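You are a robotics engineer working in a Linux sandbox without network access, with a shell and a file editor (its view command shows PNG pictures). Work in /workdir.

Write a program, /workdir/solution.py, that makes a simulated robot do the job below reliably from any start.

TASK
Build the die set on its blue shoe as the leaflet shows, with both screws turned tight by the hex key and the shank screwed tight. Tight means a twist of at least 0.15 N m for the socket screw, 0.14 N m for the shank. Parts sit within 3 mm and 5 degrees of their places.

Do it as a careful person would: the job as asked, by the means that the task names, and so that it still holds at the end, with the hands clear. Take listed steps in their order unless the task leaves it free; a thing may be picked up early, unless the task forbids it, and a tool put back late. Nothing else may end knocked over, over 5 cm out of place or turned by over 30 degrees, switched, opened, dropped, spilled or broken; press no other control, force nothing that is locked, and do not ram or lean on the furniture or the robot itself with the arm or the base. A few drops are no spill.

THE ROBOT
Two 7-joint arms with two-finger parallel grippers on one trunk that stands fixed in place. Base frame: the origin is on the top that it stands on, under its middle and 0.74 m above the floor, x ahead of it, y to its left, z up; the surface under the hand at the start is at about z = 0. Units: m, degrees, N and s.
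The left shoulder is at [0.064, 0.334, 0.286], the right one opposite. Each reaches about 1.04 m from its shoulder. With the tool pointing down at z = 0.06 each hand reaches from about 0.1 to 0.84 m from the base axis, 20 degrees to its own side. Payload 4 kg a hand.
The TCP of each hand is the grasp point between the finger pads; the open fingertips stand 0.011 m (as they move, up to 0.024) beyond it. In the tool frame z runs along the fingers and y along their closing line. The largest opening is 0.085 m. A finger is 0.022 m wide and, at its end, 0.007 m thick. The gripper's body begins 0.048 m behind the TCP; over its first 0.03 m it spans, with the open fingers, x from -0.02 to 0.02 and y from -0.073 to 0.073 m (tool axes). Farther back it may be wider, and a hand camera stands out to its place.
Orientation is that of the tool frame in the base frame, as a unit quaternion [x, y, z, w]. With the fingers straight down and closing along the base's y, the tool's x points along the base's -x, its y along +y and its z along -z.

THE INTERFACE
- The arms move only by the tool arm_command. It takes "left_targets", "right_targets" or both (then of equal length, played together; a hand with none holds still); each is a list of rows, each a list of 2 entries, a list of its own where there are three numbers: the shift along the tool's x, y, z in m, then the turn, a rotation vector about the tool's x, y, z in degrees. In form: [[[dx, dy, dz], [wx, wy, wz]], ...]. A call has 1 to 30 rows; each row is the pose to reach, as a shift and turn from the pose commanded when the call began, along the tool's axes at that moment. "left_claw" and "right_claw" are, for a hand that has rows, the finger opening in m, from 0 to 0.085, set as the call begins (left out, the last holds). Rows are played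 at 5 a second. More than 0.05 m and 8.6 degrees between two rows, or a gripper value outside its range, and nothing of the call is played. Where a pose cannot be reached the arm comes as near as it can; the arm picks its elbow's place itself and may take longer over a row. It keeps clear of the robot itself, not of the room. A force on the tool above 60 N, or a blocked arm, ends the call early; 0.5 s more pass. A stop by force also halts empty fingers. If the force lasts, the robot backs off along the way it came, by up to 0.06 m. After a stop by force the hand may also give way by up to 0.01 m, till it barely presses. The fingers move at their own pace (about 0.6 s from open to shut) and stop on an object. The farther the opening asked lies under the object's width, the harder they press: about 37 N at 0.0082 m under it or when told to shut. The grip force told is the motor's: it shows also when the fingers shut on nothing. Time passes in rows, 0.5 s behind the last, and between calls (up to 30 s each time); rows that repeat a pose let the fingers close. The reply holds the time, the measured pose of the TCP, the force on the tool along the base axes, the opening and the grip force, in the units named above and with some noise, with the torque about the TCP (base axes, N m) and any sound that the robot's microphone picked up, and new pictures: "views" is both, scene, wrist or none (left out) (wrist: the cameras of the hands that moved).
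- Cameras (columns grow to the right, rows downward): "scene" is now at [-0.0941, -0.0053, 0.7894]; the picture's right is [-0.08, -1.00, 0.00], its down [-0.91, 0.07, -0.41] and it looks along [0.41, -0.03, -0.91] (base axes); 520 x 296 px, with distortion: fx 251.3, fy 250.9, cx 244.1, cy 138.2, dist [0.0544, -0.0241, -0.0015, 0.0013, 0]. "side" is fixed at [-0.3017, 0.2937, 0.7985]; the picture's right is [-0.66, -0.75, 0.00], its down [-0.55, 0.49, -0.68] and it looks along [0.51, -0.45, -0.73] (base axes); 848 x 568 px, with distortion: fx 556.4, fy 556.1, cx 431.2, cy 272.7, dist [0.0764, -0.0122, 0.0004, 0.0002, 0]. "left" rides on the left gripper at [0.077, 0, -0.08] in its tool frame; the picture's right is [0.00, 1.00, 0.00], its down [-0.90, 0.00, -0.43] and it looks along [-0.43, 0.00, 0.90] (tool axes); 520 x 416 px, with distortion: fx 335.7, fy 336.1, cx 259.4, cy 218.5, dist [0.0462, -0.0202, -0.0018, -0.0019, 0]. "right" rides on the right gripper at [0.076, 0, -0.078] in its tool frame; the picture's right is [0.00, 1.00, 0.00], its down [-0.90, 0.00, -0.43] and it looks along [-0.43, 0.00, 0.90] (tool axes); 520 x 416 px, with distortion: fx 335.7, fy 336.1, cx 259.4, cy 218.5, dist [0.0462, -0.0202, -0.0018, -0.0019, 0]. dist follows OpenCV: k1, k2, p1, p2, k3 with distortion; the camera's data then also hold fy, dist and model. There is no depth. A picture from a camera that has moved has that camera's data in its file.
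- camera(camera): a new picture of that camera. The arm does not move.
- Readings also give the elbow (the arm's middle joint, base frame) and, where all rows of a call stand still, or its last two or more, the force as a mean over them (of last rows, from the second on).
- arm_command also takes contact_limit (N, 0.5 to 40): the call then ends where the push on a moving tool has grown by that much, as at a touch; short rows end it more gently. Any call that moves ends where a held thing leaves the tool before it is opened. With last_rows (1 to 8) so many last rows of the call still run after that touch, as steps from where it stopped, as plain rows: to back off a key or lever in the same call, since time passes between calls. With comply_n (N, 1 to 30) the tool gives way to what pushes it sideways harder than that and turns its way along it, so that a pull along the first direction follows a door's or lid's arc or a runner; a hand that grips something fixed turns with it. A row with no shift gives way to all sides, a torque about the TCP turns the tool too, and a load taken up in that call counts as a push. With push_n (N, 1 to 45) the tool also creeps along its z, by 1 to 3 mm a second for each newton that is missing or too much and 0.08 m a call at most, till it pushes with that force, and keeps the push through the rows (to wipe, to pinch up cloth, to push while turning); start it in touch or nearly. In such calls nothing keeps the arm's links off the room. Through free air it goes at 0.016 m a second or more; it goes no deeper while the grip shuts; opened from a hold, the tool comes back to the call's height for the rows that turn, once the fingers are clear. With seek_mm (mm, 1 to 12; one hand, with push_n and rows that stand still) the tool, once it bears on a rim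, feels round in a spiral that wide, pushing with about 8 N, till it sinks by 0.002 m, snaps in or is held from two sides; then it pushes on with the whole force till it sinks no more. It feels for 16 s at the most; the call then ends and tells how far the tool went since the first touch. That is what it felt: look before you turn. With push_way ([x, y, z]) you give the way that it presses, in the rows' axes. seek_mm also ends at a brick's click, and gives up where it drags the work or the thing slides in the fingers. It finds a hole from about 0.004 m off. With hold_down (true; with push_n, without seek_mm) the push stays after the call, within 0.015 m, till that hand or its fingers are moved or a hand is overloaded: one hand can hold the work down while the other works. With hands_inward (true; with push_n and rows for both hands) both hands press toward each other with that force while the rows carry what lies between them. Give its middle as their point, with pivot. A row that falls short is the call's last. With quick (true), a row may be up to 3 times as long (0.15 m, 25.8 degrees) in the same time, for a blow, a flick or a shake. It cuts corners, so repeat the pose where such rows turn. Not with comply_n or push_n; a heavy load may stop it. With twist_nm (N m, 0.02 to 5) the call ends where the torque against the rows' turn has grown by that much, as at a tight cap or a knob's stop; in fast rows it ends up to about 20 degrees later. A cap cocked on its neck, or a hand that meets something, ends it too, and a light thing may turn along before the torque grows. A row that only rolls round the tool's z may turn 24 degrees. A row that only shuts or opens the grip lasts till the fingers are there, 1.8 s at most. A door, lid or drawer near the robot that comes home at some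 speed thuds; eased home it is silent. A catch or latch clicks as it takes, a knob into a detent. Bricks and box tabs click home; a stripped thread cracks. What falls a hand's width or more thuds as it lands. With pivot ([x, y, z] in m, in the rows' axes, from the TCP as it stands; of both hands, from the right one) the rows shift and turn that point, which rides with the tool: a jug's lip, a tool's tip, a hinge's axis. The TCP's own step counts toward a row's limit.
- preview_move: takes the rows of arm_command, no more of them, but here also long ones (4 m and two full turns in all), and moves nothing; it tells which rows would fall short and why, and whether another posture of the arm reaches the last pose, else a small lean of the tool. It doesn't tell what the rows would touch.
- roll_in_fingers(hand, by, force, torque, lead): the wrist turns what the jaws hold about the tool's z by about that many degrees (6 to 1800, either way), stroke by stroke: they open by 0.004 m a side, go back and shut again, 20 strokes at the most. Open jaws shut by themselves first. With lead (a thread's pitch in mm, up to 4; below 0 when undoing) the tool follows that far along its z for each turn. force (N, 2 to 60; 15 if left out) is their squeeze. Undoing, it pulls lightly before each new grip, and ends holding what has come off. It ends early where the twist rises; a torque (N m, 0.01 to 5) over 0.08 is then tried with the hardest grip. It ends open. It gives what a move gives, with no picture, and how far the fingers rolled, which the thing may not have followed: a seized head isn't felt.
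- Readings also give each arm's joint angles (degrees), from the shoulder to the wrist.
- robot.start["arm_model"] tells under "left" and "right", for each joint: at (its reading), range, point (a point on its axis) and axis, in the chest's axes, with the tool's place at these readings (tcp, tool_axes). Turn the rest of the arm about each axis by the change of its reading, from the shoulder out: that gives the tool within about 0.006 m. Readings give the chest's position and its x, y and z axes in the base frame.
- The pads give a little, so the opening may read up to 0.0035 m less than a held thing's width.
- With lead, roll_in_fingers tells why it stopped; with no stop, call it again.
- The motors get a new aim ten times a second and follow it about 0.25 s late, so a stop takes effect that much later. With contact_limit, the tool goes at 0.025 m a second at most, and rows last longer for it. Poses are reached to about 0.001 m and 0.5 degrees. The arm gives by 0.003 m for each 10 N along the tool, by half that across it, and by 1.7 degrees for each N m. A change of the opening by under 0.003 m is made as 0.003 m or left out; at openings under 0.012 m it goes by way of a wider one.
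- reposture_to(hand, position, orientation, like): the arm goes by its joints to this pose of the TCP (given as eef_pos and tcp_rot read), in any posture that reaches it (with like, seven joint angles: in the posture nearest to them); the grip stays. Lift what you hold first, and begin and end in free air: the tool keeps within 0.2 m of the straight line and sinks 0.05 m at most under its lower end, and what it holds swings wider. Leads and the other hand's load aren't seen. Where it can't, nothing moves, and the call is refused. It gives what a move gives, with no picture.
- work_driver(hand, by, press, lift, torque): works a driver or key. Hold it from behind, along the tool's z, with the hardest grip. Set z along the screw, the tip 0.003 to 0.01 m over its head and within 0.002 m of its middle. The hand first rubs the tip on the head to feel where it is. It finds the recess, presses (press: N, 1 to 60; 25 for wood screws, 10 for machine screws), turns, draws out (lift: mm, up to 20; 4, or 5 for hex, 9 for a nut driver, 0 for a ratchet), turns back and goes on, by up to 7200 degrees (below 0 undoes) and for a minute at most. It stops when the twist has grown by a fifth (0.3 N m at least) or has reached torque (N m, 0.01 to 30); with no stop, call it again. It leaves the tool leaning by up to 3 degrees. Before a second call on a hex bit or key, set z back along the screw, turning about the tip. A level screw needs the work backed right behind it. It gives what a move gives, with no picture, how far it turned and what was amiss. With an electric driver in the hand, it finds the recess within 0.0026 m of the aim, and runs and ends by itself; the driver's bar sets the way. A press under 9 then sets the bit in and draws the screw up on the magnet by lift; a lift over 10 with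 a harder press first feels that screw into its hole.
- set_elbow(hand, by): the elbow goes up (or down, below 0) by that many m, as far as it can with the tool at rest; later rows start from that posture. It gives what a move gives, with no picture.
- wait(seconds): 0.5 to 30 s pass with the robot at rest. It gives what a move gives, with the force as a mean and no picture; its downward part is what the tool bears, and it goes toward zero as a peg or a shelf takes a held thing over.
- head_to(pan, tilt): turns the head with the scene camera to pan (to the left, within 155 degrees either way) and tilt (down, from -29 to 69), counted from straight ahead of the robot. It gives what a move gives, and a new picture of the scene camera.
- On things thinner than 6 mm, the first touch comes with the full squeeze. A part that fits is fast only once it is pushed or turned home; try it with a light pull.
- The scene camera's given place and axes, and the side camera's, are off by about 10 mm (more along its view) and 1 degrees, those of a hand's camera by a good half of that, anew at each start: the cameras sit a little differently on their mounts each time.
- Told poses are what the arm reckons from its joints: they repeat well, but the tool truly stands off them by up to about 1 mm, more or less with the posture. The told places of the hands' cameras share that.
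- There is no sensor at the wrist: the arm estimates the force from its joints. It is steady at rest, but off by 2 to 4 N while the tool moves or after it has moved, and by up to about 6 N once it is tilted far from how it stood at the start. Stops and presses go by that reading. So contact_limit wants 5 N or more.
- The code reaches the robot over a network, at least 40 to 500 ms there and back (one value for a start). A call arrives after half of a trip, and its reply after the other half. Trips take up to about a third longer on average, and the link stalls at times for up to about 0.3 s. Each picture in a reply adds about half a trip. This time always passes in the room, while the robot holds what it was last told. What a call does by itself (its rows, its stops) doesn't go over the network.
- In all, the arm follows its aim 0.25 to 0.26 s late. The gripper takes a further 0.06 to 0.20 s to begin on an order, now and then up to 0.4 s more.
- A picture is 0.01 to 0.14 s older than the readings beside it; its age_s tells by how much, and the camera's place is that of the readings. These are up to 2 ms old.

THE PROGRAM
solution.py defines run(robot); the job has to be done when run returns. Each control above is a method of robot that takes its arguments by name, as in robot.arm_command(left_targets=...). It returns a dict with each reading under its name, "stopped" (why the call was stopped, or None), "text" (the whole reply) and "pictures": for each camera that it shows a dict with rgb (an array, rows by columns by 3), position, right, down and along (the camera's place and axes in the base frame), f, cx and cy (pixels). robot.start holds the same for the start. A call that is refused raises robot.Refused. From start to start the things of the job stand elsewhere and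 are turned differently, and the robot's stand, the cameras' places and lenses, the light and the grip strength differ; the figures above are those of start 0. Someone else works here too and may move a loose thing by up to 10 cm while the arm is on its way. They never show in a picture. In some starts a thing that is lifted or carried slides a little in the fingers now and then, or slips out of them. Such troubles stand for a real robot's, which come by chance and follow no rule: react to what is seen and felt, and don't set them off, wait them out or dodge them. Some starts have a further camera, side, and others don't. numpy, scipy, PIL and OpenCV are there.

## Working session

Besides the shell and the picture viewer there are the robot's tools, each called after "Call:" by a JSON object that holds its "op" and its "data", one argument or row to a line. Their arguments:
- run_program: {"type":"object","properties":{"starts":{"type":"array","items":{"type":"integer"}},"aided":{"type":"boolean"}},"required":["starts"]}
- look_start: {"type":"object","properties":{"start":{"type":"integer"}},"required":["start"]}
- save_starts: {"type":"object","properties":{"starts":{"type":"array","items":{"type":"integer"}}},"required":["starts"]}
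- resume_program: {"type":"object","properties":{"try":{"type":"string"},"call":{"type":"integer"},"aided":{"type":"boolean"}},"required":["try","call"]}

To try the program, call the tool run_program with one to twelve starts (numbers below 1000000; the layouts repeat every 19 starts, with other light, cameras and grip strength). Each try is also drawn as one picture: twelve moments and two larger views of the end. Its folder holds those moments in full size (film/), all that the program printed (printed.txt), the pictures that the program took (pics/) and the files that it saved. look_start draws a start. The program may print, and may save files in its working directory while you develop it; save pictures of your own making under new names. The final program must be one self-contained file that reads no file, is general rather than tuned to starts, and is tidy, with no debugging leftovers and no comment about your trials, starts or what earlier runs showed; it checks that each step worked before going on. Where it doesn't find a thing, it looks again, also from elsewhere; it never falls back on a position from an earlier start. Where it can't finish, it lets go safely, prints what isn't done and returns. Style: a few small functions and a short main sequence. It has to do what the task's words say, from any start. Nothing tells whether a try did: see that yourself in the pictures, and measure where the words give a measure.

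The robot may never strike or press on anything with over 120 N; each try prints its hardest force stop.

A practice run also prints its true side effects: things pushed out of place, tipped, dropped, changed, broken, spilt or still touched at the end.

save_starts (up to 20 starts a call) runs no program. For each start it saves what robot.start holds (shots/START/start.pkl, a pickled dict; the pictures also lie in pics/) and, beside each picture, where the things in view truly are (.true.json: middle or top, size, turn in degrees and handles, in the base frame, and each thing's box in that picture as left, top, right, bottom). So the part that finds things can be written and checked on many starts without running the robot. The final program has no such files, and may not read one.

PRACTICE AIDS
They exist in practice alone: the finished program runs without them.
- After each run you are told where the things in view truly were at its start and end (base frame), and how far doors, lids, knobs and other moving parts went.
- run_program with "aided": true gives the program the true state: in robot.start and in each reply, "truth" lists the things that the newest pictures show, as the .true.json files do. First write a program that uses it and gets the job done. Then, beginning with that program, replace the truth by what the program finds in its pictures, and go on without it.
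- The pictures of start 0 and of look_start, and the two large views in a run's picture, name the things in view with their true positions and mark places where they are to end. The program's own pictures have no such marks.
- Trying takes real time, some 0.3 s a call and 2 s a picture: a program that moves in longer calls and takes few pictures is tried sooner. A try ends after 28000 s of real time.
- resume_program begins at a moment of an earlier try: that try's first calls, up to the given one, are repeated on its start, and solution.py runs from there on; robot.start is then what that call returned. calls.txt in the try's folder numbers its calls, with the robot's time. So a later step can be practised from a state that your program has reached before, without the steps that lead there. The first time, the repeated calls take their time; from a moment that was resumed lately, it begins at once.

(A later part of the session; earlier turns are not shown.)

```bash
cd /workdir && cat dev/d_bench.py
```

```text
# ---------------------------------------------------------------- the bench

HEAD_POST = [rod(104, 0, 80), slab(180, 60, 78, 110, 8, at=(-20, 0)),
             link(np.array([0.03, 0, 0.1]), np.array([-0.09, 0, 0.8]), 0.028)]
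# From the shoe as it stands at first: the wall, the shelf on it, and the tins and cartons under that.
BACK = [slab(3000, 100, 0, 2000, at=(0, 520)), slab(3000, 200, 725, 1000, at=(0, 380)),
        slab(3000, 150, 0, 210, at=(0, 395))]
ANYTHING = slab(1100, 560, 0, 125, at=(0, -50))
RACKS = {"thin pillar": [slab(150, 36, 0, 23, at=(56, 0)), slab(196, 24, 0, 8, at=(56, 0))],
         "hex key": [slab(130, 36, 0, 34, at=(-36, 0)), slab(176, 24, 0, 8, at=(-36, 0))]}
STOCK = ["hex key", "spring", "spring", "stripper plate", "top plate", "die block", "thick pillar", "thin pillar",
         "shank", "screw", "screw", "punch", "bush"]


class Bench:
    """What is known of the things on the bench, and the two arms that work at it."""

    def __init__(self, robot):
        self.robot, self.arms = robot, [Arm(robot, "left"), Arm(robot, "right")]
        self.fixed, self.racks = list(HEAD_POST), {}
        self.loose, self.die = [], []
        self.frame = self.leaflet = self.stand = None
        self.working = self.arms[0]

    def solids(self, *but):
        things = [thing for thing in self.loose + self.die if thing not in but]
        return self.fixed + sum(self.racks.values(), []) + [solid for thing in things for solid in thing.solids]

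    def obstacles(self, arm, *but):
        other = self.arms[arm is self.arms[0]]
        return self.solids(*but) + other.solids(other.home, other.posture(other.home)[1])

    def view(self, camera, picture=None):
        picture = picture or self.robot.camera(camera=camera)["pictures"][camera]
        blockers = [solid for arm in self.arms for solid in arm.solids(arm.pose, arm.elbow)]
        for arm in self.arms:
            if arm.name == camera:
                return View(picture, blockers, arm.pose @ arm.camera, arm.mount)
        return View(picture, blockers, camera_pose(picture))

    def way(self, arm, goal, opening=None):
        load = placed(arm.grip, arm.load.shape.solids) if arm.load else []
        return arm.route(arm.pose, goal, outline(opening or arm.opening, load), self.obstacles(arm))

    def try_to_go(self, arm, goal):
        self.use(arm)
        way = self.way(arm, goal)
        if not way or not arm.can_follow(way):
            return False
        arm.follow(way)
        arm.raise_elbow()
        return True

    def go(self, arm, goal):
        if not self.try_to_go(arm, goal):
            raise Trouble(f"the {arm.name} arm has no clear way")

    def use(self, arm):
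        """Sends the other arm home."""
        if self.working is not arm:
            self.go(self.working, self.working.home)
            self.working = arm


def find_bearings(bench):
    """Finds the shoe with the head camera: the bench is laid out square to it."""
    area, view = Area(shift(0.05, -0.5), (300, 500)), bench.view("scene", bench.robot.start["pictures"]["scene"])
    for pan in (0, 25, -25, None):
        shoe = find("shoe", [view], [], area)
        if shoe:
            bench.frame = shoe.pose @ turn(z=0 if shoe.pose[0, 1] > 0 else 180)
            bench.fixed += placed(bench.frame, BACK)
            return
        if pan is not None:
            view = bench.view("scene", bench.robot.head_to(pan=pan, tilt=60)["pictures"]["scene"])
    raise Trouble("the shoe was not found")


def spread_arms(bench):
    """Gives each arm a home out to its side, as far as the wall allows, and sends it there."""
    solids = bench.fixed + placed(bench.frame, [ANYTHING, slab(1100, 200, 0, 265, at=(0, 385))])
    for arm in sorted(bench.arms, key=lambda arm: -abs(arm.pose[1, 3])):
        arm.move(shift(z=0.32 - arm.pose[2, 3]) @ arm.pose @ turn(z=0.6 * arm.wound), OPEN)
        arm.raise_elbow()
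        for bearing in (70, 45, 20, 0, -10, -20, -30):
            arm.home = arm.unpolar(bearing * arm.side, 0.38, 0.32)
            way = arm.route(arm.pose, arm.home, outline(OPEN), solids)
            if way and arm.can_follow(way):
                arm.follow(way)
                arm.raise_elbow()
                break
        else:
            raise Trouble(f"the {arm.name} arm has no room")


def find_leaflet(bench):
    view = bench.view("scene", bench.robot.head_to(pan=heading(apply(bench.frame, [0, 0.3, 0])), tilt=55)["pictures"]["scene"])
    guesses = [Thing("leaflet", bench.frame @ shift(x, 0.29)) for x in (-0.12, -0.06, 0, 0.06, 0.12)]
    bench.leaflet = max(guesses, key=lambda guess: refine([guess], [view], [], 0.05, 10))


def sweep(bench, arm, offset):
    """Pictures from above of all that lies on an arm's side of the bench."""
    poses, rings = [], [(0.36, 0.26, 0, -20), (0.32, 0.27)]
    for bearing in (40, 5, -30, -60, -85):
        poses += [arm.unpolar((bearing + offset) * arm.side, *ring) for ring in rings]
        rings.reverse()
    if arm.mount is None:
        place = (*bench.frame[:2, 3], 0.17)
        poses += [downward(place, heading(place - arm.shoulder) + spin * arm.side, pitch)
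                  for spin, pitch in ((95, -12), (0, 0), (-95, 0))]
    bench.use(arm)
    arm.fingers(OPEN)
    views = [bench.view(arm.name) for pose in poses if bench.try_to_go(arm, pose)]
    if arm.mount is None:
        arm.mount = calibrate(views)
    return views


def take_stock(bench, views):
    """Brings what is known of the things up to date with the views; tells the kinds that are missing."""
    area = Area(bench.frame @ shift(-0.56, -0.34), (520, 295))
    if not bench.die or not shows(views, bench.die, bench.solids(*bench.die)):
        shoe = find("shoe", views, bench.fixed, area)
        if not shoe:
            return ["shoe"]
        step = shoe.pose @ inv(bench.die[0].pose) if bench.die else None
        bench.die = [shoe] + [Thing(thing.kind, step @ thing.pose) for thing in bench.die[1:]]
    bench.loose = [thing for thing in bench.loose if shows(views, [thing], bench.solids(thing))]
    missing = []
    for kind, count in Counter(STOCK).items():
        for _ in range(count - sum(thing.kind == kind for thing in bench.loose + bench.die)):
            thing = find(kind, views, bench.solids(), area)
            if not thing:
                missing.append(kind)
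                continue
            bench.loose.append(thing)
            if kind in RACKS and kind not in bench.racks and thing.upright:
                bench.racks[kind] = placed(shift(*thing.pose[:2, 3]) @ turn(*rotvec(bench.frame)), RACKS[kind])
                bench.stand = thing.pose if kind == "hex key" else bench.stand
    return missing


def survey(bench):
    """Looks the bench over, and again from elsewhere while something is missing."""
    views, fixed = [], bench.fixed
    for offset in (0, -15):
        bench.fixed = fixed + ([] if bench.die else placed(bench.frame, [ANYTHING])
                               + placed(shift(z=0.02), bench.leaflet.solids))
        for arm in sorted(bench.arms, key=lambda arm: arm is not bench.working):
            views += sweep(bench, arm, offset)
        if not bench.die:
            refine([bench.leaflet], views, [], 0.03, 4)
            fixed = fixed + [solid._replace(half=solid.half + [0.04, 0, 0]) for solid in bench.leaflet.solids]
        bench.fixed = fixed
        if not take_stock(bench, views):
            return


# ---------------------------------------------------------------- taking and setting down

# Where a thing is held: how far up its axis, how wide it is there, and how far the fingers reach below that (mm).
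HOLDS = {"die block": (8, 48, 6), "bush": (12, 20, 4.5), "stripper plate": (6, 48, 4.5), "screw": (42, 13, 5.5),
         "thin pillar": (85, 16, 10), "thick pillar": (85, 20, 10), "spring": (38, 30, 10), "top plate": (6, 40, 4.5),
         "punch": (51, 16, 8), "shank": (43, 20, 14), "hex key": (108, 16, 32)}
PLAY, LIFT, HOVER, STAND_DEPTH = 0.009, 0.045, 0.012, 0.029
Grasp = namedtuple("Grasp", "pick grip width bother")
Plan = namedtuple("Plan", "arm grasp opening goal")


def closings(thing, anyhow):
    """How the fingers can close on a thing: the height on its axis and the width there (mm), and the tool's yaw."""
    height, width, _ = HOLDS[thing.kind]
    if thing.upright and not thing.shape.symmetry:
        return [(height, width, yaw) for yaw in range(0, 360, 15)]
    ways, length = [(height, width, 0)] + [(height, 60, 90)] * (width == 48), thing.height / MM
    if anyhow and not thing.upright:
        ways += [(length / 2, length, 90)] * int(length < 70)
        for height in (0.55 * length, 0.2 * length):
            body = min(thing.shape.solids, key=lambda solid: distance(UP * height * MM, [solid]))
            ways.append((height, 2 * body.half[1] / MM, 0))
    along = heading(thing.pose[:, 0 if thing.upright else 2])
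    return [(height, width, along + yaw + flip) for height, width, yaw in ways for flip in (0, 180)]


def grasps(thing, pitches, anyhow):
    """Tool poses with the lowest corner of the pads just under a hold. A rod that is only to be got out of a tight
    place may also be taken askew, so that the closing fingers turn it, or with the hand leaning to one side."""
    twists = list(product((0, 20, -20), (0, 10, -10))) if anyhow and not thing.upright else [(0, 0)]
    for (height, width, yaw), pitch, (skew, roll) in product(closings(thing, anyhow), pitches, twists):
        point, corner = apply(thing.pose, UP * height * MM), [-0.011 * np.sign(pitch), 0, fingertip(width * MM)]
        under = min(HOLDS[thing.kind][2] * MM, point[2] - 0.0012 - 0.0003 * abs(roll))
        hand = (turn(z=yaw) @ shift(corner[0] * np.cos(np.radians(2 * pitch)), 0, -under) @ turn(x=180 + roll)
                @ turn(y=pitch) @ shift(*np.negative(corner)))
        if not (roll and width > 25):
            yield Grasp(shift(*point) @ turn(z=skew) @ hand, inv(shift(*point) @ hand) @ thing.pose, width * MM,
                        abs(skew) + abs(roll) + 5 * (width != HOLDS[thing.kind][1]))


def span(thing, grasp):
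    """How wide the fingers have to be to come down round a thing."""
    points = np.concatenate([skin(solid, 0.004) for solid in thing.solids])
    own = apply(inv(grasp.pick), points - np.outer([0, 0.005, 0.01, 0.02], UP)[:, None])
    between = (abs(own[..., 0]) < 0.013) & (own[..., 2] < fingertip(grasp.width) + 0.002)
    return 2 * abs(own[..., 1][between]).max(initial=grasp.width / 2)


def awkwardness(arm, pose):
    """Leaning is awkward, most of all with the camera low; so are a wound wrist and a long or short reach."""
    lean, state = np.degrees(np.arcsin(pose[2, 0])), arm.polar(pose)
    return lean ** 2 / (40 if lean > 0 else 20) + abs(state[5]) / 10 + 60 * abs(state[1] - 0.42)


def room(arm, pose, rise, opening, solids):
    """How much room the hand has at a pose and straight above it; none if the arm cannot be there."""
    poses = line(shift(z=rise + 0.01) @ pose, pose, 0.015)
    if min(arm.slack(pose), arm.slack(poses[0])) < 2:
        return 0.0
    return arm.clearance(poses, outline(opening), solids)


def plans(bench, thing, goals, rise, pitches, anyhow=False):
    """The ways to take a thing and bring it, from rise above, down to one of the goals; the easiest first."""
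    def cost(arm, grasp):
        lean = np.degrees(np.arcsin((goals[0] @ inv(grasp.grip))[2, 0]))
        return (awkwardness(arm, grasp.pick) + lean ** 2 / (40 if lean > 0 else 10) + grasp.bother
                + 10 * (arm is not bench.working))

    picks = [(arm, grasp) for grasp in grasps(thing, pitches, anyhow) for arm in bench.arms
             if (goals[0] @ inv(grasp.grip))[2, 2] < -0.2 and arm.slack(grasp.pick) > 2]
    picks.sort(key=lambda pick: cost(*pick))
    solids, measured = {arm: bench.obstacles(arm, thing) for arm in bench.arms}, {}
    for (least, most), (index, (arm, grasp)) in product([(0.007, 9), (0.003, 0.007), (0.0005, 0.003)], enumerate(picks)):
        if index not in measured:
            opening = span(thing, grasp) + PLAY - 0.003 * anyhow
            measured[index] = opening, room(arm, grasp.pick, LIFT, opening, solids[arm])
        opening, free = measured[index]
        if not least < free <= most:
            continue
        for goal in sorted(goals, key=lambda goal: awkwardness(arm, goal @ inv(grasp.grip))):
            place = goal @ inv(grasp.grip)
            if room(arm, place, rise, grasp.width + PLAY, solids[arm]) > 0.001:
                load = outline(grasp.width, placed(grasp.grip, thing.shape.solids))
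                carry = arm.route(shift(z=LIFT) @ grasp.pick, shift(z=rise) @ place, load, solids[arm])
                if carry:
                    yield Plan(arm, grasp, opening, goal), carry + [place]
                    break


def choose(bench, *task):
    """The easiest plan that the robot can follow, or None."""
    for plan, carry in islice(plans(bench, *task), 25):
        bench.use(plan.arm)
        way = bench.way(plan.arm, shift(z=LIFT) @ plan.grasp.pick, plan.opening)
        if way and plan.arm.can_follow(way + [plan.grasp.pick], carry):
            return plan
    return None


def take(bench, thing, plan):
    arm, grasp, before = plan.arm, plan.grasp, thing.pose
    arm.fingers(plan.opening)
    bench.go(arm, shift(z=LIFT) @ grasp.pick)
    bench.loose.remove(thing)
    if not shows([bench.view(arm.name)], [thing], bench.solids()):
        raise Trouble(f"the {thing.kind} is not where it was")
    pick = thing.pose @ inv(before) @ grasp.pick
    arm.move(shift(z=LIFT * 0.8) @ pick)
    if arm.feel(pick, 9):
        raise Trouble(f"the fingers met something on their way to the {thing.kind}")
    arm.fingers(0)
    if not grasp.width - 0.004 < arm.opening < plan.opening - 0.004:
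        raise Trouble(f"the fingers missed the {thing.kind}")
    miss = inv(arm.pose) @ pick
    arm.load, arm.grip = thing, shift(*miss[:3, 3] * [1, 0, 1]) @ turn(y=rotvec(miss)[1]) @ grasp.grip
    arm.move(shift(z=LIFT) @ arm.pose, step=0.015)


def let_go(arm, rise=LIFT):
    arm.load = None
    arm.fingers(arm.opening + PLAY)
    arm.move(shift(z=rise) @ arm.pose, step=0.02)


def check_grip(arm, view):
    """Corrects the grip if the view shows that the load has slid or swung in the fingers."""
    pads = shift(*apply(arm.pose, [0, 0, 0.015])) @ turn(z=heading(arm.pose[:, 1]) - 90)
    held, slid = Thing(arm.load.kind, arm.load.pose), Thing(arm.load.kind, arm.load.pose)
    freedom = np.array([0, 0, 1, held.kind == "hex key", 1, 0])
    if fit([slid], [view], [], pads, freedom, 0.01, 10) > fit([held], [view], [], pads, freedom, 0.001, 1) + 0.06:
        arm.load.pose, arm.grip = slid.pose, inv(arm.pose) @ slid.pose


def hover(bench, arm, goal, height):
    """Brings the load to that height over a goal, and tells the view from there."""
    bench.go(arm, shift(z=height) @ goal @ inv(arm.grip))
    view = bench.view(arm.name)
    check_grip(arm, view)
    return view


def sink(arm, goal, depth, free, seek):
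    """Lowers the load into a guide of that depth till it is free above the goal; backs out if it does not get there."""
    def left():
        return arm.load.pose[2, 3] - goal[2, 3]

    def tool(height):
        return shift(z=height) @ goal @ inv(arm.grip)

    arm.move(tool(depth + 0.005), step=0.005)
    arm.feel(tool(free or -0.003), 8, 0.004)
    if seek and left() > depth - 0.0015:
        arm.push(12, seek_mm=3)
    if free + 0.0015 < left() < depth - 0.0015:
        arm.feel(shift(z=free - left() - 0.006) @ arm.pose, 30, 0.003)
    if left() < free + 0.0015:
        return True
    arm.move(shift(z=depth + HOVER - left()) @ arm.pose, step=0.01)
    return False


def set_down(bench, arm, goal):
    """Sets the load on the bench top or, if it is the key, in its stand."""
    thing = arm.load
    if thing.kind == "hex key":
        for attempt in range(4):
            hover(bench, arm, goal, STAND_DEPTH + HOVER)
            if sink(arm, goal, STAND_DEPTH, 0, attempt):
                break
        else:
            raise Trouble("the hex key does not go into its stand")
    else:
        hover(bench, arm, goal, LIFT)
        arm.feel(shift(z=-0.002) @ goal @ inv(arm.grip), 7, 0.003)
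    thing.pose = shift(*thing.pose[:2, 3], goal[2, 3]) @ turn(*rotvec(goal))
    bench.loose.append(thing)
    let_go(arm)


def open_places(bench, thing, tilt):
    """Poses for a thing with that tilt at a few open places on the bench, the roomiest and nearest first."""
    grid = apply(bench.frame, list(product(np.arange(-0.36, 0.37, 0.02), np.arange(-0.18, 0.15, 0.02), [0.01])))
    free = np.minimum(distance(grid, bench.solids(thing) + [arm.base for arm in bench.arms]), 0.11)
    reach = np.min([norm((grid - arm.shoulder)[:, :2], axis=1) for arm in bench.arms], axis=0)
    worth = np.where((free > 0.05) & (reach > 0.28), free - 0.08 * norm(grid - thing.middle, axis=1), -1)
    spots = [thing.middle]
    for index in np.argsort(-worth):
        if worth[index] > -1 and len(spots) < 7 and norm(grid[index] - spots, axis=1).min() > 0.06:
            spots.append(grid[index])
    return [[resting(thing.kind, spot, yaw, tilt).pose for yaw in range(0, 360, 30)] for spot in spots[1:]]


def take_for(bench, thing, goals, rise, pitches):
    """Takes a thing so that it can be brought down to one of the goals, if need be by way of an open place."""
    plan = choose(bench, thing, goals, rise, pitches)
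    start, tilt = thing.pose, np.degrees(np.arccos(np.clip(thing.pose[2, 2], -1, 1)))
    for poses in [] if plan else open_places(bench, thing, tilt):
        stops = []
        for thing.pose in poses:
            stops += [thing.pose for _ in islice(plans(bench, thing, goals, rise, pitches), 2, 3)]
        thing.pose = start
        detour = stops and choose(bench, thing, stops, LIFT, range(-40, 61, 10), True)
        if detour:
            take(bench, thing, detour)
            set_down(bench, detour.arm, detour.goal)
            plan = choose(bench, thing, goals, rise, pitches)
            break
    if not plan:
        raise Trouble(f"the {thing.kind} cannot be reached")
    take(bench, thing, plan)
    return plan


def fetch(bench, kind, goals, rise):
    """Takes a thing of that kind for one of the goals, and tells the plan. Of what lies on its side, thin pins go in
    from a leaning hand; the rest is stood up first."""
    things = [thing for thing in bench.loose if thing.kind == kind]
    if not things:
        raise Trouble(f"the {kind} was not found")
    thing = max(things, key=lambda thing: distance(thing.middle, bench.solids(thing)))
    leaning = (-20, -30, -40, 40, 50, 60)
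    if not thing.upright and kind in ("screw", "punch"):
        return take_for(bench, thing, goals, rise, leaning)
    if not thing.upright:
        plan = take_for(bench, thing, sum(open_places(bench, thing, 0), []), LIFT, leaning)
        set_down(bench, plan.arm, plan.goal)
    return take_for(bench, thing, goals, rise, (0,) if kind in ("hex key", "shank") else (0, 15, -15, 30, -30, 40))
```

```bash
cd /workdir && cat dev/e_build.py
```

```text
# ---------------------------------------------------------------- building the die

STROKE, PRESS, SCREW_TWIST, SHANK_TWIST = 248, 6, 0.45, 0.3
SEATED_SCREW = 0.01


def line_up(bench, arm, seat, height):
    """Brings the load over a seat (a pose in the shoe's frame) and tells where that truly is, by a look at the shoe
    from there or, if the load hides it, from beside."""
    for aside in (0, 0.06, -0.06):
        goal = shift(*arm.pose[:3, 1] * aside) @ bench.die[0].pose @ seat
        view = hover(bench, arm, goal, height + HOVER)
        if shows([view], bench.die, bench.solids(*bench.die) + arm.load.solids):
            goal = bench.die[0].pose @ seat
            if aside:
                bench.go(arm, shift(z=height + HOVER) @ goal @ inv(arm.grip))
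            return goal
    raise Trouble("the shoe is not where it was")


def sits(bench, arm, thing):
    """Whether a part is seen in its place, from where the hand is or else from above."""
    yaw = heading(thing.middle - arm.shoulder)
    for pose in [arm.pose] + [downward(thing.middle + UP * 0.12, yaw + spin) for spin in (0, 90, -90)]:
        seen = Thing(thing.kind, thing.pose)
        if (bench.try_to_go(arm, pose) and shows([bench.view(arm.name)], [seen], bench.solids(thing))
                and norm(seen.middle - thing.middle) < 0.003):
            return True
    return False


def fit_part(bench, kind, place, entry, free=0.0):
    """Puts a part's foot at a place on the shoe. It meets its guide at the height entry, and is let go
    from free above its place (mm)."""
    depth, free = (entry - place[2]) * MM, free * MM
    above = shift(z=free) @ bench.die[0].pose @ shift(*np.array(place) * MM)
    goals = [above @ turn(z=yaw) for yaw in range(0, 360, KINDS[kind].symmetry or 20)]
    plan = fetch(bench, kind, goals, depth - free + HOVER)
    arm, seat = plan.arm, inv(bench.die[0].pose) @ shift(z=-free) @ plan.goal
    if not any(sink(arm, line_up(bench, arm, seat, depth), depth, free, attempt) for attempt in range(3)):
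        raise Trouble(f"the {kind} does not go in")
    let_go(arm, max(depth, LIFT))
    bench.die.append(Thing(kind, bench.die[0].pose @ seat))
    if kind != "bush" and not sits(bench, arm, bench.die[-1]):
        bench.die.pop()
        raise Trouble(f"the {kind} is not in its place")


def reach_over(bench, place, opening):
    """Brings a hand, pointing down, to just over a place on the die; tells the arm and its pose at that place."""
    for arm in sorted(bench.arms, key=lambda arm: arm is not bench.working):
        bench.use(arm)
        arm.fingers(opening)
        poses = [downward(apply(bench.die[0].pose, place), yaw) for yaw in range(0, 360, 30)]
        for pose in sorted(poses, key=lambda pose: awkwardness(arm, pose)):
            before = bench.die[0].pose
            if (room(arm, shift(z=0.004) @ pose, LIFT, opening, bench.obstacles(arm)) > 0.002
                    and bench.try_to_go(arm, shift(z=LIFT) @ pose)):
                if not shows([bench.view(arm.name)], bench.die, bench.solids(*bench.die)):
                    raise Trouble("the shoe is not where it was")
                return arm, bench.die[0].pose @ inv(before) @ pose
    raise Trouble("the die cannot be reached")


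def press_bush(bench):
    """Presses the bush flush with the die block, with the shut fingertips."""
    arm, flush = reach_over(bench, UP * (0.036 + fingertip(0)), 0)
    arm.move(shift(z=0.02) @ flush)
    arm.feel(shift(z=-0.002) @ flush, 10, 0.003)
    arm.push(45)
    arm.push(5, 4)
    if arm.pose[2, 3] > flush[2, 3] + 0.0015:
        raise Trouble("the bush does not go home")
    arm.move(shift(z=LIFT) @ arm.pose)


def drive(bench, arm, screw):
    """Turns a screw with the key, stroke by stroke under a light press, till it has twice stopped by its twist.
    A stroke is a little over four sixths of a turn, so that the key drops into the socket again early in the next."""
    head = shift(*screw.pose[:3, 3] + UP * screw.height)
    seat = inv(bench.die[0].pose) @ head @ turn(z=STROKE / 2 - arm.polar(head @ inv(arm.grip))[5])
    stops = 0
    for stroke in range(26):
        search = turn(z=137.5 * stroke) @ shift(0.00015 * max(stroke - 11, 0)) @ turn(z=-137.5 * stroke)
        goal = line_up(bench, arm, seat @ search, 0)
        arm.move(shift(z=0.004) @ goal @ inv(arm.grip), step=0.005)
        arm.push(PRESS, 8)
        tip = shift(z=arm.load.pose[2, 3] - goal[2, 3]) @ goal
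        rows = arm.rows([tip @ turn(z=-angle) @ inv(arm.grip) for angle in np.linspace(0, STROKE, 31)[1:]])
        stopped = arm.command(rows, push_n=PRESS, twist_nm=SCREW_TWIST)["stopped"] or ""
        stops += "torque" in stopped and arm.load.pose[2, 3] < SEATED_SCREW + screw.height
        arm.move(shift(z=goal[2, 3] + HOVER - arm.load.pose[2, 3]) @ arm.pose, step=0.01)
        if stops == 2:
            screw.pose = shift(z=SEATED_SCREW - screw.pose[2, 3]) @ screw.pose
            return
    raise Trouble("a screw does not come tight")


def tighten_screws(bench):
    screws = [thing for thing in bench.die if thing.kind == "screw"]
    heads = [screws[0].pose @ shift(z=screws[0].height) @ turn(z=yaw) for yaw in range(0, 360, 20)]
    arm = fetch(bench, "hex key", heads, HOVER + 0.005).arm
    stand = shift(*arm.load.pose[:2, 3], bench.stand[2, 3]) @ turn(*rotvec(bench.stand))
    for screw in screws:
        if screw.pose[2, 3] > SEATED_SCREW + 0.001:
            drive(bench, arm, screw)
    set_down(bench, arm, stand)


def screw_on_shank(bench):
    arm, grasp = reach_over(bench, UP * (0.117 + fingertip(0.02)), 0.02 + PLAY)
    arm.move(shift(z=LIFT * 0.8) @ grasp)
    if arm.feel(grasp, 9):
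        raise Trouble("the fingers met something on their way to the shank")
    arm.fingers(0)
    if abs(arm.opening - 0.02) > 0.004:
        raise Trouble("the fingers missed the shank")
    arm.push(4, 4)
    replies = (arm.read(arm.robot.roll_in_fingers(hand=arm.name, by=1440, force=20, torque=SHANK_TWIST, lead=2))
               for _ in range(4))
    if not any("rose to the torque" in reply["text"] for reply in replies):
        raise Trouble("the shank does not come tight")
    arm.move(shift(z=LIFT) @ arm.pose, step=0.02)
    bench.die[-1].pose = shift(z=0.083 - bench.die[-1].pose[2, 3]) @ bench.die[-1].pose
    if not sits(bench, arm, bench.die[-1]):
        raise Trouble("the shank is not in its place")


STEPS = {
    "die block": (fit_part, "die block", (0, 0, 20), 42),
    "bush": (fit_part, "bush", (0, 0, 20), 36, 10.5),
    "pressing the bush": (press_bush,),
    "stripper plate": (fit_part, "stripper plate", (0, 0, 36), 42),
    "first screw": (fit_part, "screw", (*TAPPED[0], 17), 48, 11),
    "second screw": (fit_part, "screw", (*TAPPED[1], 17), 48, 11),
    "tightening the screws": (tighten_screws,),
    "thin pillar": (fit_part, "thin pillar", (-56, 0, 3), 20),
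    "thick pillar": (fit_part, "thick pillar", (56, 0, 3), 20),
    "first spring": (fit_part, "spring", (-56, 0, 20), 103),
    "second spring": (fit_part, "spring", (56, 0, 20), 103),
    "top plate": (fit_part, "top plate", (0, 0, 70), 103),
    "punch": (fit_part, "punch", (0, 0, 44), 90.5, 6),
    "shank": (fit_part, "shank", (0, 0, 88), 96.5),
    "screwing the shank tight": (screw_on_shank,),
}


def free_hand(bench):
    """Backs the working hand out upward, and sets down what it still holds."""
    arm = bench.working
    if arm.load:
        arm.fingers(0)
    if not arm.load or arm.opening < 0.003:
        return let_go(arm, max(0.15 - arm.pose[2, 3], 0.01))
    arm.move(shift(z=max(0.115 - arm.load.pose[2, 3], 0.005)) @ arm.pose, step=0.015)
    places = [[bench.stand]] if arm.load.kind == "hex key" else sum(
        (open_places(bench, arm.load, tilt) for tilt in arm.load.shape.rests), [])
    for goals in places:
        for goal in sorted(goals, key=lambda goal: awkwardness(arm, goal @ inv(arm.grip))):
            pose = goal @ inv(arm.grip)
            if (room(arm, pose, LIFT, arm.opening + PLAY, bench.obstacles(arm)) > 0.002
                    and bench.try_to_go(arm, shift(z=LIFT) @ pose)):
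                return set_down(bench, arm, goal)
    raise Trouble(f"there is no place for the {arm.load.kind}")


def carry_out(bench, name):
    """Does a step; after a mishap frees the hand, looks the bench over and tries again."""
    action, *details = STEPS[name]
    for attempt in range(5):
        try:
            if attempt:
                free_hand(bench)
                survey(bench)
            return action(bench, *details)
        except (Trouble, bench.robot.Refused) as trouble:
            reason = trouble
    raise Trouble(reason)


def withdraw(bench):
    try:
        free_hand(bench)
        bench.go(bench.working, bench.working.home)
    except (Trouble, bench.robot.Refused) as trouble:
        print(f"The hand could not be withdrawn: {trouble}.")


def run(robot):
    bench, left = Bench(robot), list(STEPS)
    try:
        find_bearings(bench)
        spread_arms(bench)
        find_leaflet(bench)
        survey(bench)
        while left:
            carry_out(bench, left[0])
            left.pop(0)
    except (Trouble, robot.Refused) as trouble:
        print(f"Stopped because {trouble}. Not done: {', '.join(left)}.")
    withdraw(bench)
```

```bash
cd /workdir && cat build.py && cat dev/wrap.py && cat dev/extra.py && cat dev/extra_head.py && cat dev/lab.py && cat plan_test.py && cat keylog.py && cat t37.py && cat t42.py && ls runs runs/* | head -100
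```

```text
"""python3 build.py final | dev [stop=STEP] [resume=RUN:STEP]"""
import sys, glob, pickle
core='\n\n\n'.join(open(p).read().strip() for p in sorted(glob.glob('dev/[a-e]_*.py')))+'\n'
if sys.argv[1]=='final': open('solution.py','w').write(core)
else:
    o=dict(a.split('=',1) for a in sys.argv[2:]); res=tuple(o['resume'].split(':')) if 'resume' in o else None
    open('solution.py','w').write(core+f"\n\nSTOP_AT={o.get('stop')!r}\nRESUME={res!r}\nEXTRA={open('dev/extra.py').read()!r}\n"+open('dev/wrap.py').read())
    if res: print('call',pickle.load(open(f"runs/{res[0]}/state_{res[1].replace(' ','_')}.pkl",'rb'))['n'])
compile(open('solution.py').read(),'solution.py','exec')
# ================================================================ development wrapper (not part of the final file)
import pickle as _pk, time as _time, traceback as _tb, re as _re
np.set_printoptions(precision=1, suppress=True, linewidth=200)
_NAMES = {'die shoe': 'shoe', 'die bush': 'bush', 'die spring': 'spring', 'socket screw': 'screw'}
_S = dict(n=0, t=0.0, truth=[], bench=None, recs=[], quiet=False)
def P(*a): print(f"[{_S['n']} {_S['t']:.0f}s]", *a, file=open('log.txt', 'a'))
def _special(text):
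    return ' | '.join(l for l in text.split('\n') if l.strip() and not _re.match(r'^(time_s|left_|right_|left joints|right joints|chest |head pan|truth|\s|New picture|Picture)', l))[:420]
class _Robot:
    def __init__(s, robot): s.r = robot; s.start = robot.start; s.Refused = robot.Refused
    def __getattr__(s, name):
        f = getattr(s.r, name)
        def call(**k):
            try: r = f(**k)
            except Exception as e:
                _S['n'] += 1; P('REFUSED', name, str(e)[:300]); raise
            _S['n'] += 1; _S['t'] = r.get('time_s', _S['t'])
            if r.get('pictures') and 'truth' in r: _S['truth'] = r['truth']
            opts = {a: b for a, b in k.items() if 'targets' not in a and a != 'push_way'}
            hand = k.get('hand') or ('left' if 'left_targets' in k else 'right')
            if name == 'preview_move':
                if 'fall short' in r['text']: P('preview:', r['text'][:200].replace('\n', ' '))
            elif name not in ('camera', 'set_elbow', 'head_to') and (r.get('stopped') or set(opts) - {hand + '_claw'} or opts.get(hand + '_claw') == 0 or 'sound' in r['text'].lower()):
                b = _S['bench']; a = b.arms[hand == 'right']; ld = ''
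                if a.load:
                    p = shift(*r[hand + '_eef_pos']); p[:3, :3] = Rotation.from_quat(r[hand + '_tcp_rot']).as_matrix()
                    q = inv(b.die[0].pose) @ p @ a.grip; ld = f"load {q[:3, 3] * 1000} tilt {np.degrees(np.arccos(min(q[2, 2], 1))):.1f}"
                P(' ', name[:8], hand[0], ' '.join(f'{x[:7]}={y}' for x, y in opts.items() if x != 'hand'), f"z={r[hand + '_eef_pos'][2] * 1000:.1f} F={np.array(r[hand + '_force'])} w={r[hand + '_grip_width'] * 1000:.1f}", ld, _special(r['text']))
            return r
        return call
def _err(thing):
    c = [t for t in _S['truth'] if _NAMES.get(t['name'], t['name']) == thing.kind]
    if not c: return ''
    t = min(c, key=lambda t: norm(thing.middle - t['centre']))
    return f"err {(thing.middle - t['centre']) * 1000} tilt {t['tilt']}" + (f" yaw {(heading(thing.pose[:, 0]) - t['yaw'] + 90) % 180 - 90:.1f}" if thing.shape.symmetry else '')
def _state(b): return dict(die=[(t.kind, t.pose) for t in b.die], loose=[(t.kind, t.pose) for t in b.loose], fixed=[tuple(s) for s in b.fixed], racks={k: [tuple(s) for s in v] for k, v in b.racks.items()}, frame=b.frame, stand=b.stand, working=b.arms.index(b.working),
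                           arms=[dict(home=a.home, mount=a.mount, grip=a.grip, pose=a.pose, elbow=a.elbow, opening=a.opening, load=(a.load.kind, a.load.pose) if a.load else None) for a in b.arms], n=_S['n'], truth=_S['truth'])
def _restore(b, st):
    b.die = [Thing(*t) for t in st['die']]; b.loose = [Thing(*t) for t in st['loose']]; b.fixed = [Solid(*s) for s in st['fixed']]
    b.racks = {k: [Solid(*s) for s in v] for k, v in st['racks'].items()}; b.frame = st['frame']; b.stand = st.get('stand'); b.working = b.arms[st['working']]
    for a, d in zip(b.arms, st['arms']):
        a.home, a.mount, a.grip, a.pose, a.elbow, a.opening = d['home'], d['mount'], d['grip'], d['pose'], d['elbow'], d['opening']
        a.load = None if d['load'] is None else b.loose.pop(d['load']) if isinstance(d['load'], int) else Thing(*d['load'])
def _patch(name, after=None, before=None):
    f = globals()[name]
    def g(*a, **k):
        if before: before(*a, **k)
        t0 = _time.process_time(); r = f(*a, **k); _S['cpu'] = _time.process_time() - t0
        if after: after(r, *a, **k)
        return r
    globals()[name] = g
_init = Bench.__init__
def _binit(s, robot): _init(s, robot); _S['bench'] = s
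Bench.__init__ = _binit
_view = Bench.view
def _bview(s, camera, picture=None):
    v = _view(s, camera, picture)
    _pk.dump((_S['n'], camera, _tb.extract_stack()[-2].name, _state(s)), open('views.pkl', 'ab')); return v
Bench.view = _bview
def _tinit(s, text): Exception.__init__(s, text); P('TROUBLE', text)
Trouble.__init__ = _tinit
def _before_step(b, name):
    _pk.dump(_state(b), open(f"state_{name.replace(' ', '_')}.pkl", 'wb')); P('==', name)
    if name == STOP_AT: raise Trouble('dev stop')
_patch('carry_out', before=_before_step)
_patch('take_stock', lambda r, b, v: P('stock: missing', r, len(v), 'views', f"{_S['cpu']:.0f}s", '; '.join(f"{t.kind} {t.middle[:2] * 1000}" + ('' if t.upright else ' L') for t in b.die[:1] + b.loose)))
_patch('choose', lambda p, b, t, *a: P(' choose', t.kind, f"{_S['cpu']:.1f}s", p and f"{p.arm.name} w {p.grasp.width * 1000:.0f} bother {p.grasp.bother} pitch {np.degrees(np.arcsin(p.grasp.pick[2, 0])):.0f} spin {p.arm.polar(p.grasp.pick)[5]:.0f} -> pitch {np.degrees(np.arcsin((p.goal @ inv(p.grasp.grip))[2, 0])):.0f} spin {p.arm.polar(p.goal @ inv(p.grasp.grip))[5]:.0f}"))
exec(EXTRA)
_run = run
def run(robot):
    try:
        if RESUME:
            st = _pk.load(open(f"/workdir/runs/{RESUME[0]}/state_{RESUME[1].replace(' ', '_')}.pkl", 'rb')); _S['n'] = st['n']
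            first = _pk.load(open(f"/workdir/runs/{RESUME[0]}/start.pkl", 'rb')); _pk.dump(first, open('start.pkl', 'wb'))
            r = _Robot(robot); r.start = first; b = Bench(r); _restore(b, st)
            names = list(STEPS)
            for name in names[names.index(RESUME[1]):]: carry_out(b, name)
            withdraw(b)
        else:
            _pk.dump(dict(robot.start), open('start.pkl', 'wb'))
            _run(_Robot(robot))
        P('END')
    except SystemExit:
        P('EXIT')
    except Exception:
        P(_tb.format_exc()); print('CRASH', _tb.format_exc()[-300:])

_shows = shows
def shows(views, things, solids):
    p0 = things[0].pose; seen = [Thing(t.kind, t.pose) for t in things]; e = refine(seen, views, solids); c = tint(seen, views, solids); d = inv(p0) @ seen[0].pose
    ok = not (e < 0.1 or e < 0.2 and c < 0.3)
    if len(views) == 1 or not ok: P('  shows' if ok else '  NOT SHOWN', _tb.extract_stack()[-2].name, things[0].kind, f"edge {e:.2f} tint {c:.2f} moved {d[:2, 3] * 1000} {rotvec(d)[2]:.1f}", _err(seen[0]))
    if ok:
        for t, u in zip(things, seen): t.pose = u.pose
    return ok
_cg = check_grip
def check_grip(arm, view):
    e0 = _err(arm.load); g = arm.grip; _cg(arm, view); d = arm.grip @ inv(g)
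    P('  grip', e0, '' if arm.grip is g else f"CORRECTED {apply(d, [0, 0, 0.015]) * 1000 - [0, 0, 15]} {rotvec(d)} -> {_err(arm.load)}")
def shows(views, things, solids):
    p0 = things[0].pose; e = refine(things, views, solids); c = tint(things, views, solids); d = inv(p0) @ things[0].pose
    ok = e > 0.1
    if len(views) == 1 or not ok: P('  shows', things[0].kind, f"edge {e:.2f} tint {c:.2f} moved {d[:2, 3] * 1000} {rotvec(d)[2]:.1f}", _err(things[0]))
    return ok
def _grip(r, b, arm, view):
    seen, plain = r; d = inv(arm.pose @ shift(z=0.015)) @ seen.pose @ inv(arm.load.pose) @ arm.pose @ shift(z=0.015)
    P('  grip', f"edge {plain:.2f} slide {d[:3, 3] * 1000} {rotvec(d)[1]:.1f}", 'belief', _err(arm.load), 'seen', _err(seen))
_patch('check_grip', _grip)

def watcher(bench, arm, target, dist=0.14):
    other = bench.arms[arm is bench.arms[0]]
    solids = bench.solids() + arm.solids(arm.pose, arm.elbow) + arm.load.solids + placed(arm.pose, [rod(230, -180, -70)])
    other.fingers(OPEN); best = []
    for yaw in range(0, 360, 15):
        for pitch in range(-80, 81, 10):
            R = downward((0, 0, 0), yaw, pitch); way = R[:3, :3] @ [-np.sin(0.3), 0, np.cos(0.3)]
            pose = shift(*(target - way * dist - R[:3, :3] @ [0.077, 0, -0.08])) @ R
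            if other.slack(pose) > 5 and other.clearance([pose], outline(OPEN), solids) > 0.01: best.append((-way[2], yaw, pitch, pose))
    best.sort(key=lambda b: b[0])
    for el, yaw, pitch, pose in best:
        back = pose @ shift(z=-0.08)
        if other.slack(back) < 3: continue
        w = other.route(other.pose, back, outline(OPEN), solids)
        if w and other.can_follow(w):
            other.follow(w); other.move(pose); P('watcher', el, yaw, pitch); return other
    P('no watcher')

"""offline harness: loads the dev parts into one namespace and the survey data"""
import sys, pickle, os, glob, time, json
sys.path[:0]=['/workdir','/workdir/dev']
for part in sorted(glob.glob('/workdir/dev/[a-e]_*.py')): exec(compile(open(part).read(), part, 'exec'))
np.set_printoptions(precision=3, suppress=True, linewidth=200)
NAMES={'die shoe':'shoe','die bush':'bush','die spring':'spring','socket screw':'screw'}
def true_things(truth):
    out=[]
    for t in truth:
        k=NAMES.get(t['name'],t['name'])
        if k not in KINDS or any(o.kind==k and norm(o.middle[:2]-t['centre'][:2])<0.005 for o in out): continue
        lev={'thin pillar':0.006,'thick pillar':0.006,'hex key':0.005}.get(k,0)
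        out.append(resting(k,t['centre'],t['yaw']+(180 if t['tilt'] else 0),t['tilt'],lev))
    if not any(o.kind=='shoe' for o in out):
        t=[t for t in truth if t['name']=='thin pillar'][0]
        out.append(Thing('shoe',shift(*t['centre'][:2])@turn(z=t['yaw'])@shift(-0.159,0.03)))
    return out
class R0:
    def __init__(s,start): s.start=start
def survey_data(n, run='009'):
    log,truth,start=pickle.load(open(f'/workdir/runs/{run}_start{n}/log.pkl','rb'))
    arms=[Arm(R0(start),h) for h in('left','right')]
    for a in arms: a.opening=0.085
    views={'left':[],'right':[],'scene':[]}
    for name,tag,pic,pose,state in log:
        v=View(pic,[s for a,(p,e) in zip(arms,state) for s in a.solids(p,e)],camera_pose(pic)); v.tag=tag; v.tool=pose; v.name=name; views[name].append(v)
    f=f'/workdir/runs/{run}_start{n}/mount.pkl'
    if not os.path.exists(f): pickle.dump({h:calibrate(views[h]) for h in('left','right')},open(f,'wb'))
    mounts=pickle.load(open(f,'rb'))
    for h in mounts:
        for v in views[h]: v.correct(mounts[h])
    return views,true_things(truth),truth,start,mounts
def draw(view, things, zoom=None, scale=3, solids=(), half=60):
    im=view.rgb[...,::-1].copy(); o=np.zeros(2)
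    if zoom is not None:
        c=view.pixels(zoom); o=np.round(c-half); im=cv2.getRectSubPix(im,(2*half+1,2*half+1),tuple(map(float,o+half)))
    im=cv2.resize(im,None,fx=scale,fy=scale,interpolation=cv2.INTER_CUBIC)
    for t in things:
        p=contours(t,view.place)[:,0]; p=p[view.sees(p,list(solids)+[s for u in things for s in u.solids])]
        for q in (view.pixels(p)-o+0.5)*scale-0.5:
            x,y=int(round(q[0])),int(round(q[1]))
            if 0<=y<im.shape[0] and 0<=x<im.shape[1]: cv2.circle(im,(x,y),1 if scale>=3 else 0,(0,255,0),-1)
    return im
from mont import mont
def run_views(run):
    """the pictures of a run with the program's state at each"""
    recs=[]; f=open(f'/workdir/runs/{run}/views.pkl','rb')
    while True:
        try: recs.append(pickle.load(f))
        except EOFError: break
    start=pickle.load(open(f'/workdir/runs/{run}/start.pkl','rb'))
    files={c:[p for p in sorted(glob.glob(f'/workdir/runs/{run}/pics/*_{c}.png'),key=lambda p:int(os.path.basename(p).split('_')[0])) if not os.path.basename(p).startswith('000')] for c in('left','right','scene')}
    out=[]
    for n,cam,caller,st in recs:
        if n==0: pic=start['pictures'][cam]; name='000'
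        else:
            p=files[cam].pop(0); pic=json.load(open(p[:-4]+'.json')); pic['rgb']=np.ascontiguousarray(cv2.imread(p)[...,::-1]); name=os.path.basename(p)[:-4]
        b=Bench(R0(start)); restore(b,st); v=b.view(cam,pic); v.name,v.cam,v.caller,v.n,v.bench,v.truth=name,cam,caller,n,b,st['truth']; out.append(v)
    for cam in('left','right'):
        W=[v for v in out if v.cam==cam]
        if not W: continue
        m=W[-1].bench.arms[cam=='right'].mount
        if run<'017' and W[0].caller!='take':
            f=f'/workdir/runs/{run}/mount_{cam}.pkl'
            if not os.path.exists(f): pickle.dump(calibrate(W[:12]),open(f,'wb'))
            m=pickle.load(open(f,'rb'))
        for v in W: v.correct(m)
    return out
exec(open('/workdir/dev/wrap.py').read().split('def _restore')[1].split('def _patch')[0].join(['def restore','']))
def held_view(o):
    """a recorded picture of a load, in the tool's frame"""
    v=View.__new__(View); v.lens,v.rgb,v.frame,v.told=o['lens'],o['rgb'],np.float32(o['frame']),o['camera']
    v.blockers=HAND_BODY+finger_solids(o['opening']); v.correct(o['mount']); return v
"""runs the whole program on a kinematic fake with true places, to check the planning"""
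exec(open('dev/lab.py').read())
import fake, tools_truth, traceback
class F(fake.Fake):
    def arm_command(s,**k):
        b=s.bench
        for a in b.arms:
            if k.get(a.name+'_claw')==0 and s.want: k[a.name+'_claw']=s.want; s.want=None
        h='left' if 'left_targets' in k else 'right'
        if k.get(h+'_claw')==0 and len(b.die)==13: k[h+'_claw']=0.02
        if k.get('push_n')==6 and 'twist_nm' not in k: k[h+'_targets']=[[[0,0,0.014],[0,0,0]]]
        r=super().arm_command(**k)
        if 'twist_nm' in k: r['stopped']='torque'
        return r
    def roll_in_fingers(s,**k): return dict(s.r,text='rose to the torque')
    def work_driver(s,**k): return dict(s.r,text='the twist rose')
    def head_to(s,**k): return {'pictures':s.start['pictures']}
_take=take
def take(bench,thing,plan):
    bench.robot.want=plan.grasp.width; g=plan.grasp; OUT.append(f"{thing.kind[:7]} {plan.arm.name[0]}{np.degrees(np.arcsin(g.pick[2, 0])):.0f}>{np.degrees(np.arcsin((plan.goal @ inv(g.grip))[2, 0])):.0f}"+(f'b{g.bother}' if g.bother else '')+(lambda r:f' r{r*1000:.1f}' if r<0.007 else '')(room(plan.arm,g.pick,LIFT,plan.opening,bench.obstacles(plan.arm,thing)))); return _take(bench,thing,plan)
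shows=lambda *a: True
check_grip=lambda *a: None
calibrate=lambda v: np.zeros(6)
refine0=refine
def find_leaflet(b):
    lf=[t for t in b.robot.start['truth'] if t['name']=='leaflet'][0]
    b.leaflet=Thing('leaflet',shift(*lf['centre'][:2])@turn(z=lf['yaw'])@shift(0,-0.03))
    globals()['refine']=lambda *a:0.3
    Bench.view=lambda s,c,p=None:None
def take_stock(b,views):
    OUT.append(f'{len(views)} views')
    if b.die: return []
    T=[Thing(*t) for t in pickle.load(open(f'shots/{n}/seen.pkl','rb'))] if n<12 else true_things(b.robot.start['truth']); b.die=[t for t in T if t.kind=='shoe']; b.loose=[t for t in T if t.kind not in('shoe','leaflet')]
    for t in b.loose:
        if t.kind=='hex key': b.stand=t.pose
        if t.kind in RACKS: b.racks[t.kind]=placed(shift(*t.pose[:2, 3]) @ turn(*rotvec(b.frame)), RACKS[t.kind])
    return []
_I=Bench.__init__; _V=Bench.view
def I(s,r): _I(s,r); r.bench=s
Bench.__init__=I
def T(s,t): Exception.__init__(s,t); OUT.append('TROUBLE '+t+' @'+'/'.join(f'{f.name}:{f.lineno}' for f in traceback.extract_stack()[-4:-1]))
Trouble.__init__=T
for n in map(int,sys.argv[1:]):
    OUT=[]; Bench.view=_V; refine=refine0
    r=F(n); r.want=None; t0=time.time()
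    try: run(r)
    except Exception: traceback.print_exc()
    print(n,f'{time.time()-t0:.0f}s {r.n} rows',', '.join(OUT),flush=True)
import sys,re
for run in sys.argv[1:]:
    on=False; out=[]
    for l in open(f'runs/{run}/log.txt'):
        if '== tightening' in l: on=True
        elif '==' in l and on: break
        if not on: continue
        m=re.search(r'grip err \[(.*?)\] tilt (\d+)',l)
        if m: out.append(f"|{','.join(f'{float(x):.0f}' for x in m[1].split())} t{m[2]}"+(' C' if 'CORR' in l else ''))
        m=re.search(r'twist_n.*z=([\d.]+).*w=([\d.]+)',l)
        if m: out.append(f" z{float(m[1]):.0f} w{m[2]}"+(' STOP' if 'torque grew' in l else ''))
        if 'TROUBLE' in l: out.append(' TROUBLE'); break
    print(run,''.join(out)[:900])
import sys; sys.path.insert(0,'dev')
from lab import *
run,a,b=sys.argv[1],int(sys.argv[2]),int(sys.argv[3])
V=[v for v in run_views(run) if a<=v.n<=b]
ims=[]
for v in V[:20]:
    im=v.rgb[...,::-1].copy(); cv2.putText(im,f'{v.n} {v.cam}',(5,20),0,0.7,(0,0,255),2); ims.append(cv2.resize(im,(390,312),interpolation=cv2.INTER_AREA))
    print(v.n,[(t['name'][-6:],t['centre'],t['tilt']) for t in v.truth if sys.argv[4] in t['name']])
while len(ims)%5: ims.append(ims[0]*0)
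cv2.imwrite('v/a.png',np.vstack([np.hstack(ims[i:i+5]) for i in range(0,len(ims),5)]))
import sys; sys.path.insert(0,'dev')
from lab import *
ims=[]
for run,a,b,kind,place in (('017_start31',10,88,'stripper plate',(0.303,0.267,0.012)),('017_start34',151,213,'bush',(0.482,0.171,0.01))):
    A=run_views(run); V=[v for v in A if a<=v.n<=b and v.caller=='<listcomp>' or a<=v.n<=b and v.caller=='sweep']
    B=[v for v in A if v.n>b][0].bench
    solids=B.solids(*[t for t in B.loose if t.kind==kind])
    area=Area(B.frame @ shift(-0.56, -0.34), (520, 295))
    masks=[v.uncovered(solids) for v in V]
    print(run,len(V),[(t['centre'],t['tilt'],t['yaw']) for v in V for t in v.truth if kind in t['name']][:1])
    for tilt in KINDS[kind].rests:
        for sc,t in candidates(kind,tilt,V,masks,area):
            e=refine([t],V,solids); print(' ',tilt,round(sc,2),round(e,2),t.middle,heading(t.pose[:,2]))
    p=np.array([t['centre'] for v in V for t in v.truth if kind in t['name']][0])
    for v in sorted(V,key=lambda v:norm(v.place-p)):
        q=v.pixels(p)
        if 0<q[0]<520 and 0<q[1]<416 and len(ims)<(5 if kind!='bush' else 10):
            c=cv2.getRectSubPix(v.rgb[...,::-1].copy(),(110,110),tuple(map(float,q))); m=cv2.getRectSubPix(np.float32(v.colours[KINDS[kind].colour]),(110,110),tuple(map(float,q)))
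            ims.append(cv2.resize(np.vstack([c,np.uint8(np.dstack([m]*3)*255)]),None,fx=1.7,fy=1.7))
cv2.imwrite('v/a.png',np.hstack(ims))
runs:
002_start6
003_start6
004_start6
005_start6
006_start1
006_start11
006_start14
006_start4
007_start0
007_start1
007_start11
007_start13
007_start14
007_start2
007_start4
007_start8
008_start0
008_start1
008_start20
008_start8
009_start19
009_start20
009_start21
009_start22
009_start23
009_start24
009_start25
009_start26
009_start27
009_start28
009_start29
009_start30
010_start2
010_start3
010_start6
010_start7
011_start25
012_start25
013_start6
014_start11
014_start13
014_start2
014_start3
015_start2
016_start2
017_start31
017_start32
017_start33
017_start34
017_start35
017_start36
017_start37
017_start38
017_start39
017_start40
017_start42
017_start43

runs/002_start6:
calls.txt
film
film.png
pics
printed.txt
solution.py

runs/003_start6:
calls.txt
film
film.png
pics
printed.txt
solution.py

runs/004_start6:
calls.txt
film
film.png
hand.pkl
pics
printed.txt
solution.py

runs/005_start6:
calls.txt
film
film.png
pics
printed.txt
solution.py

runs/006_start1:
calls.txt
film
film.png
pics
printed.txt
solution.py
```

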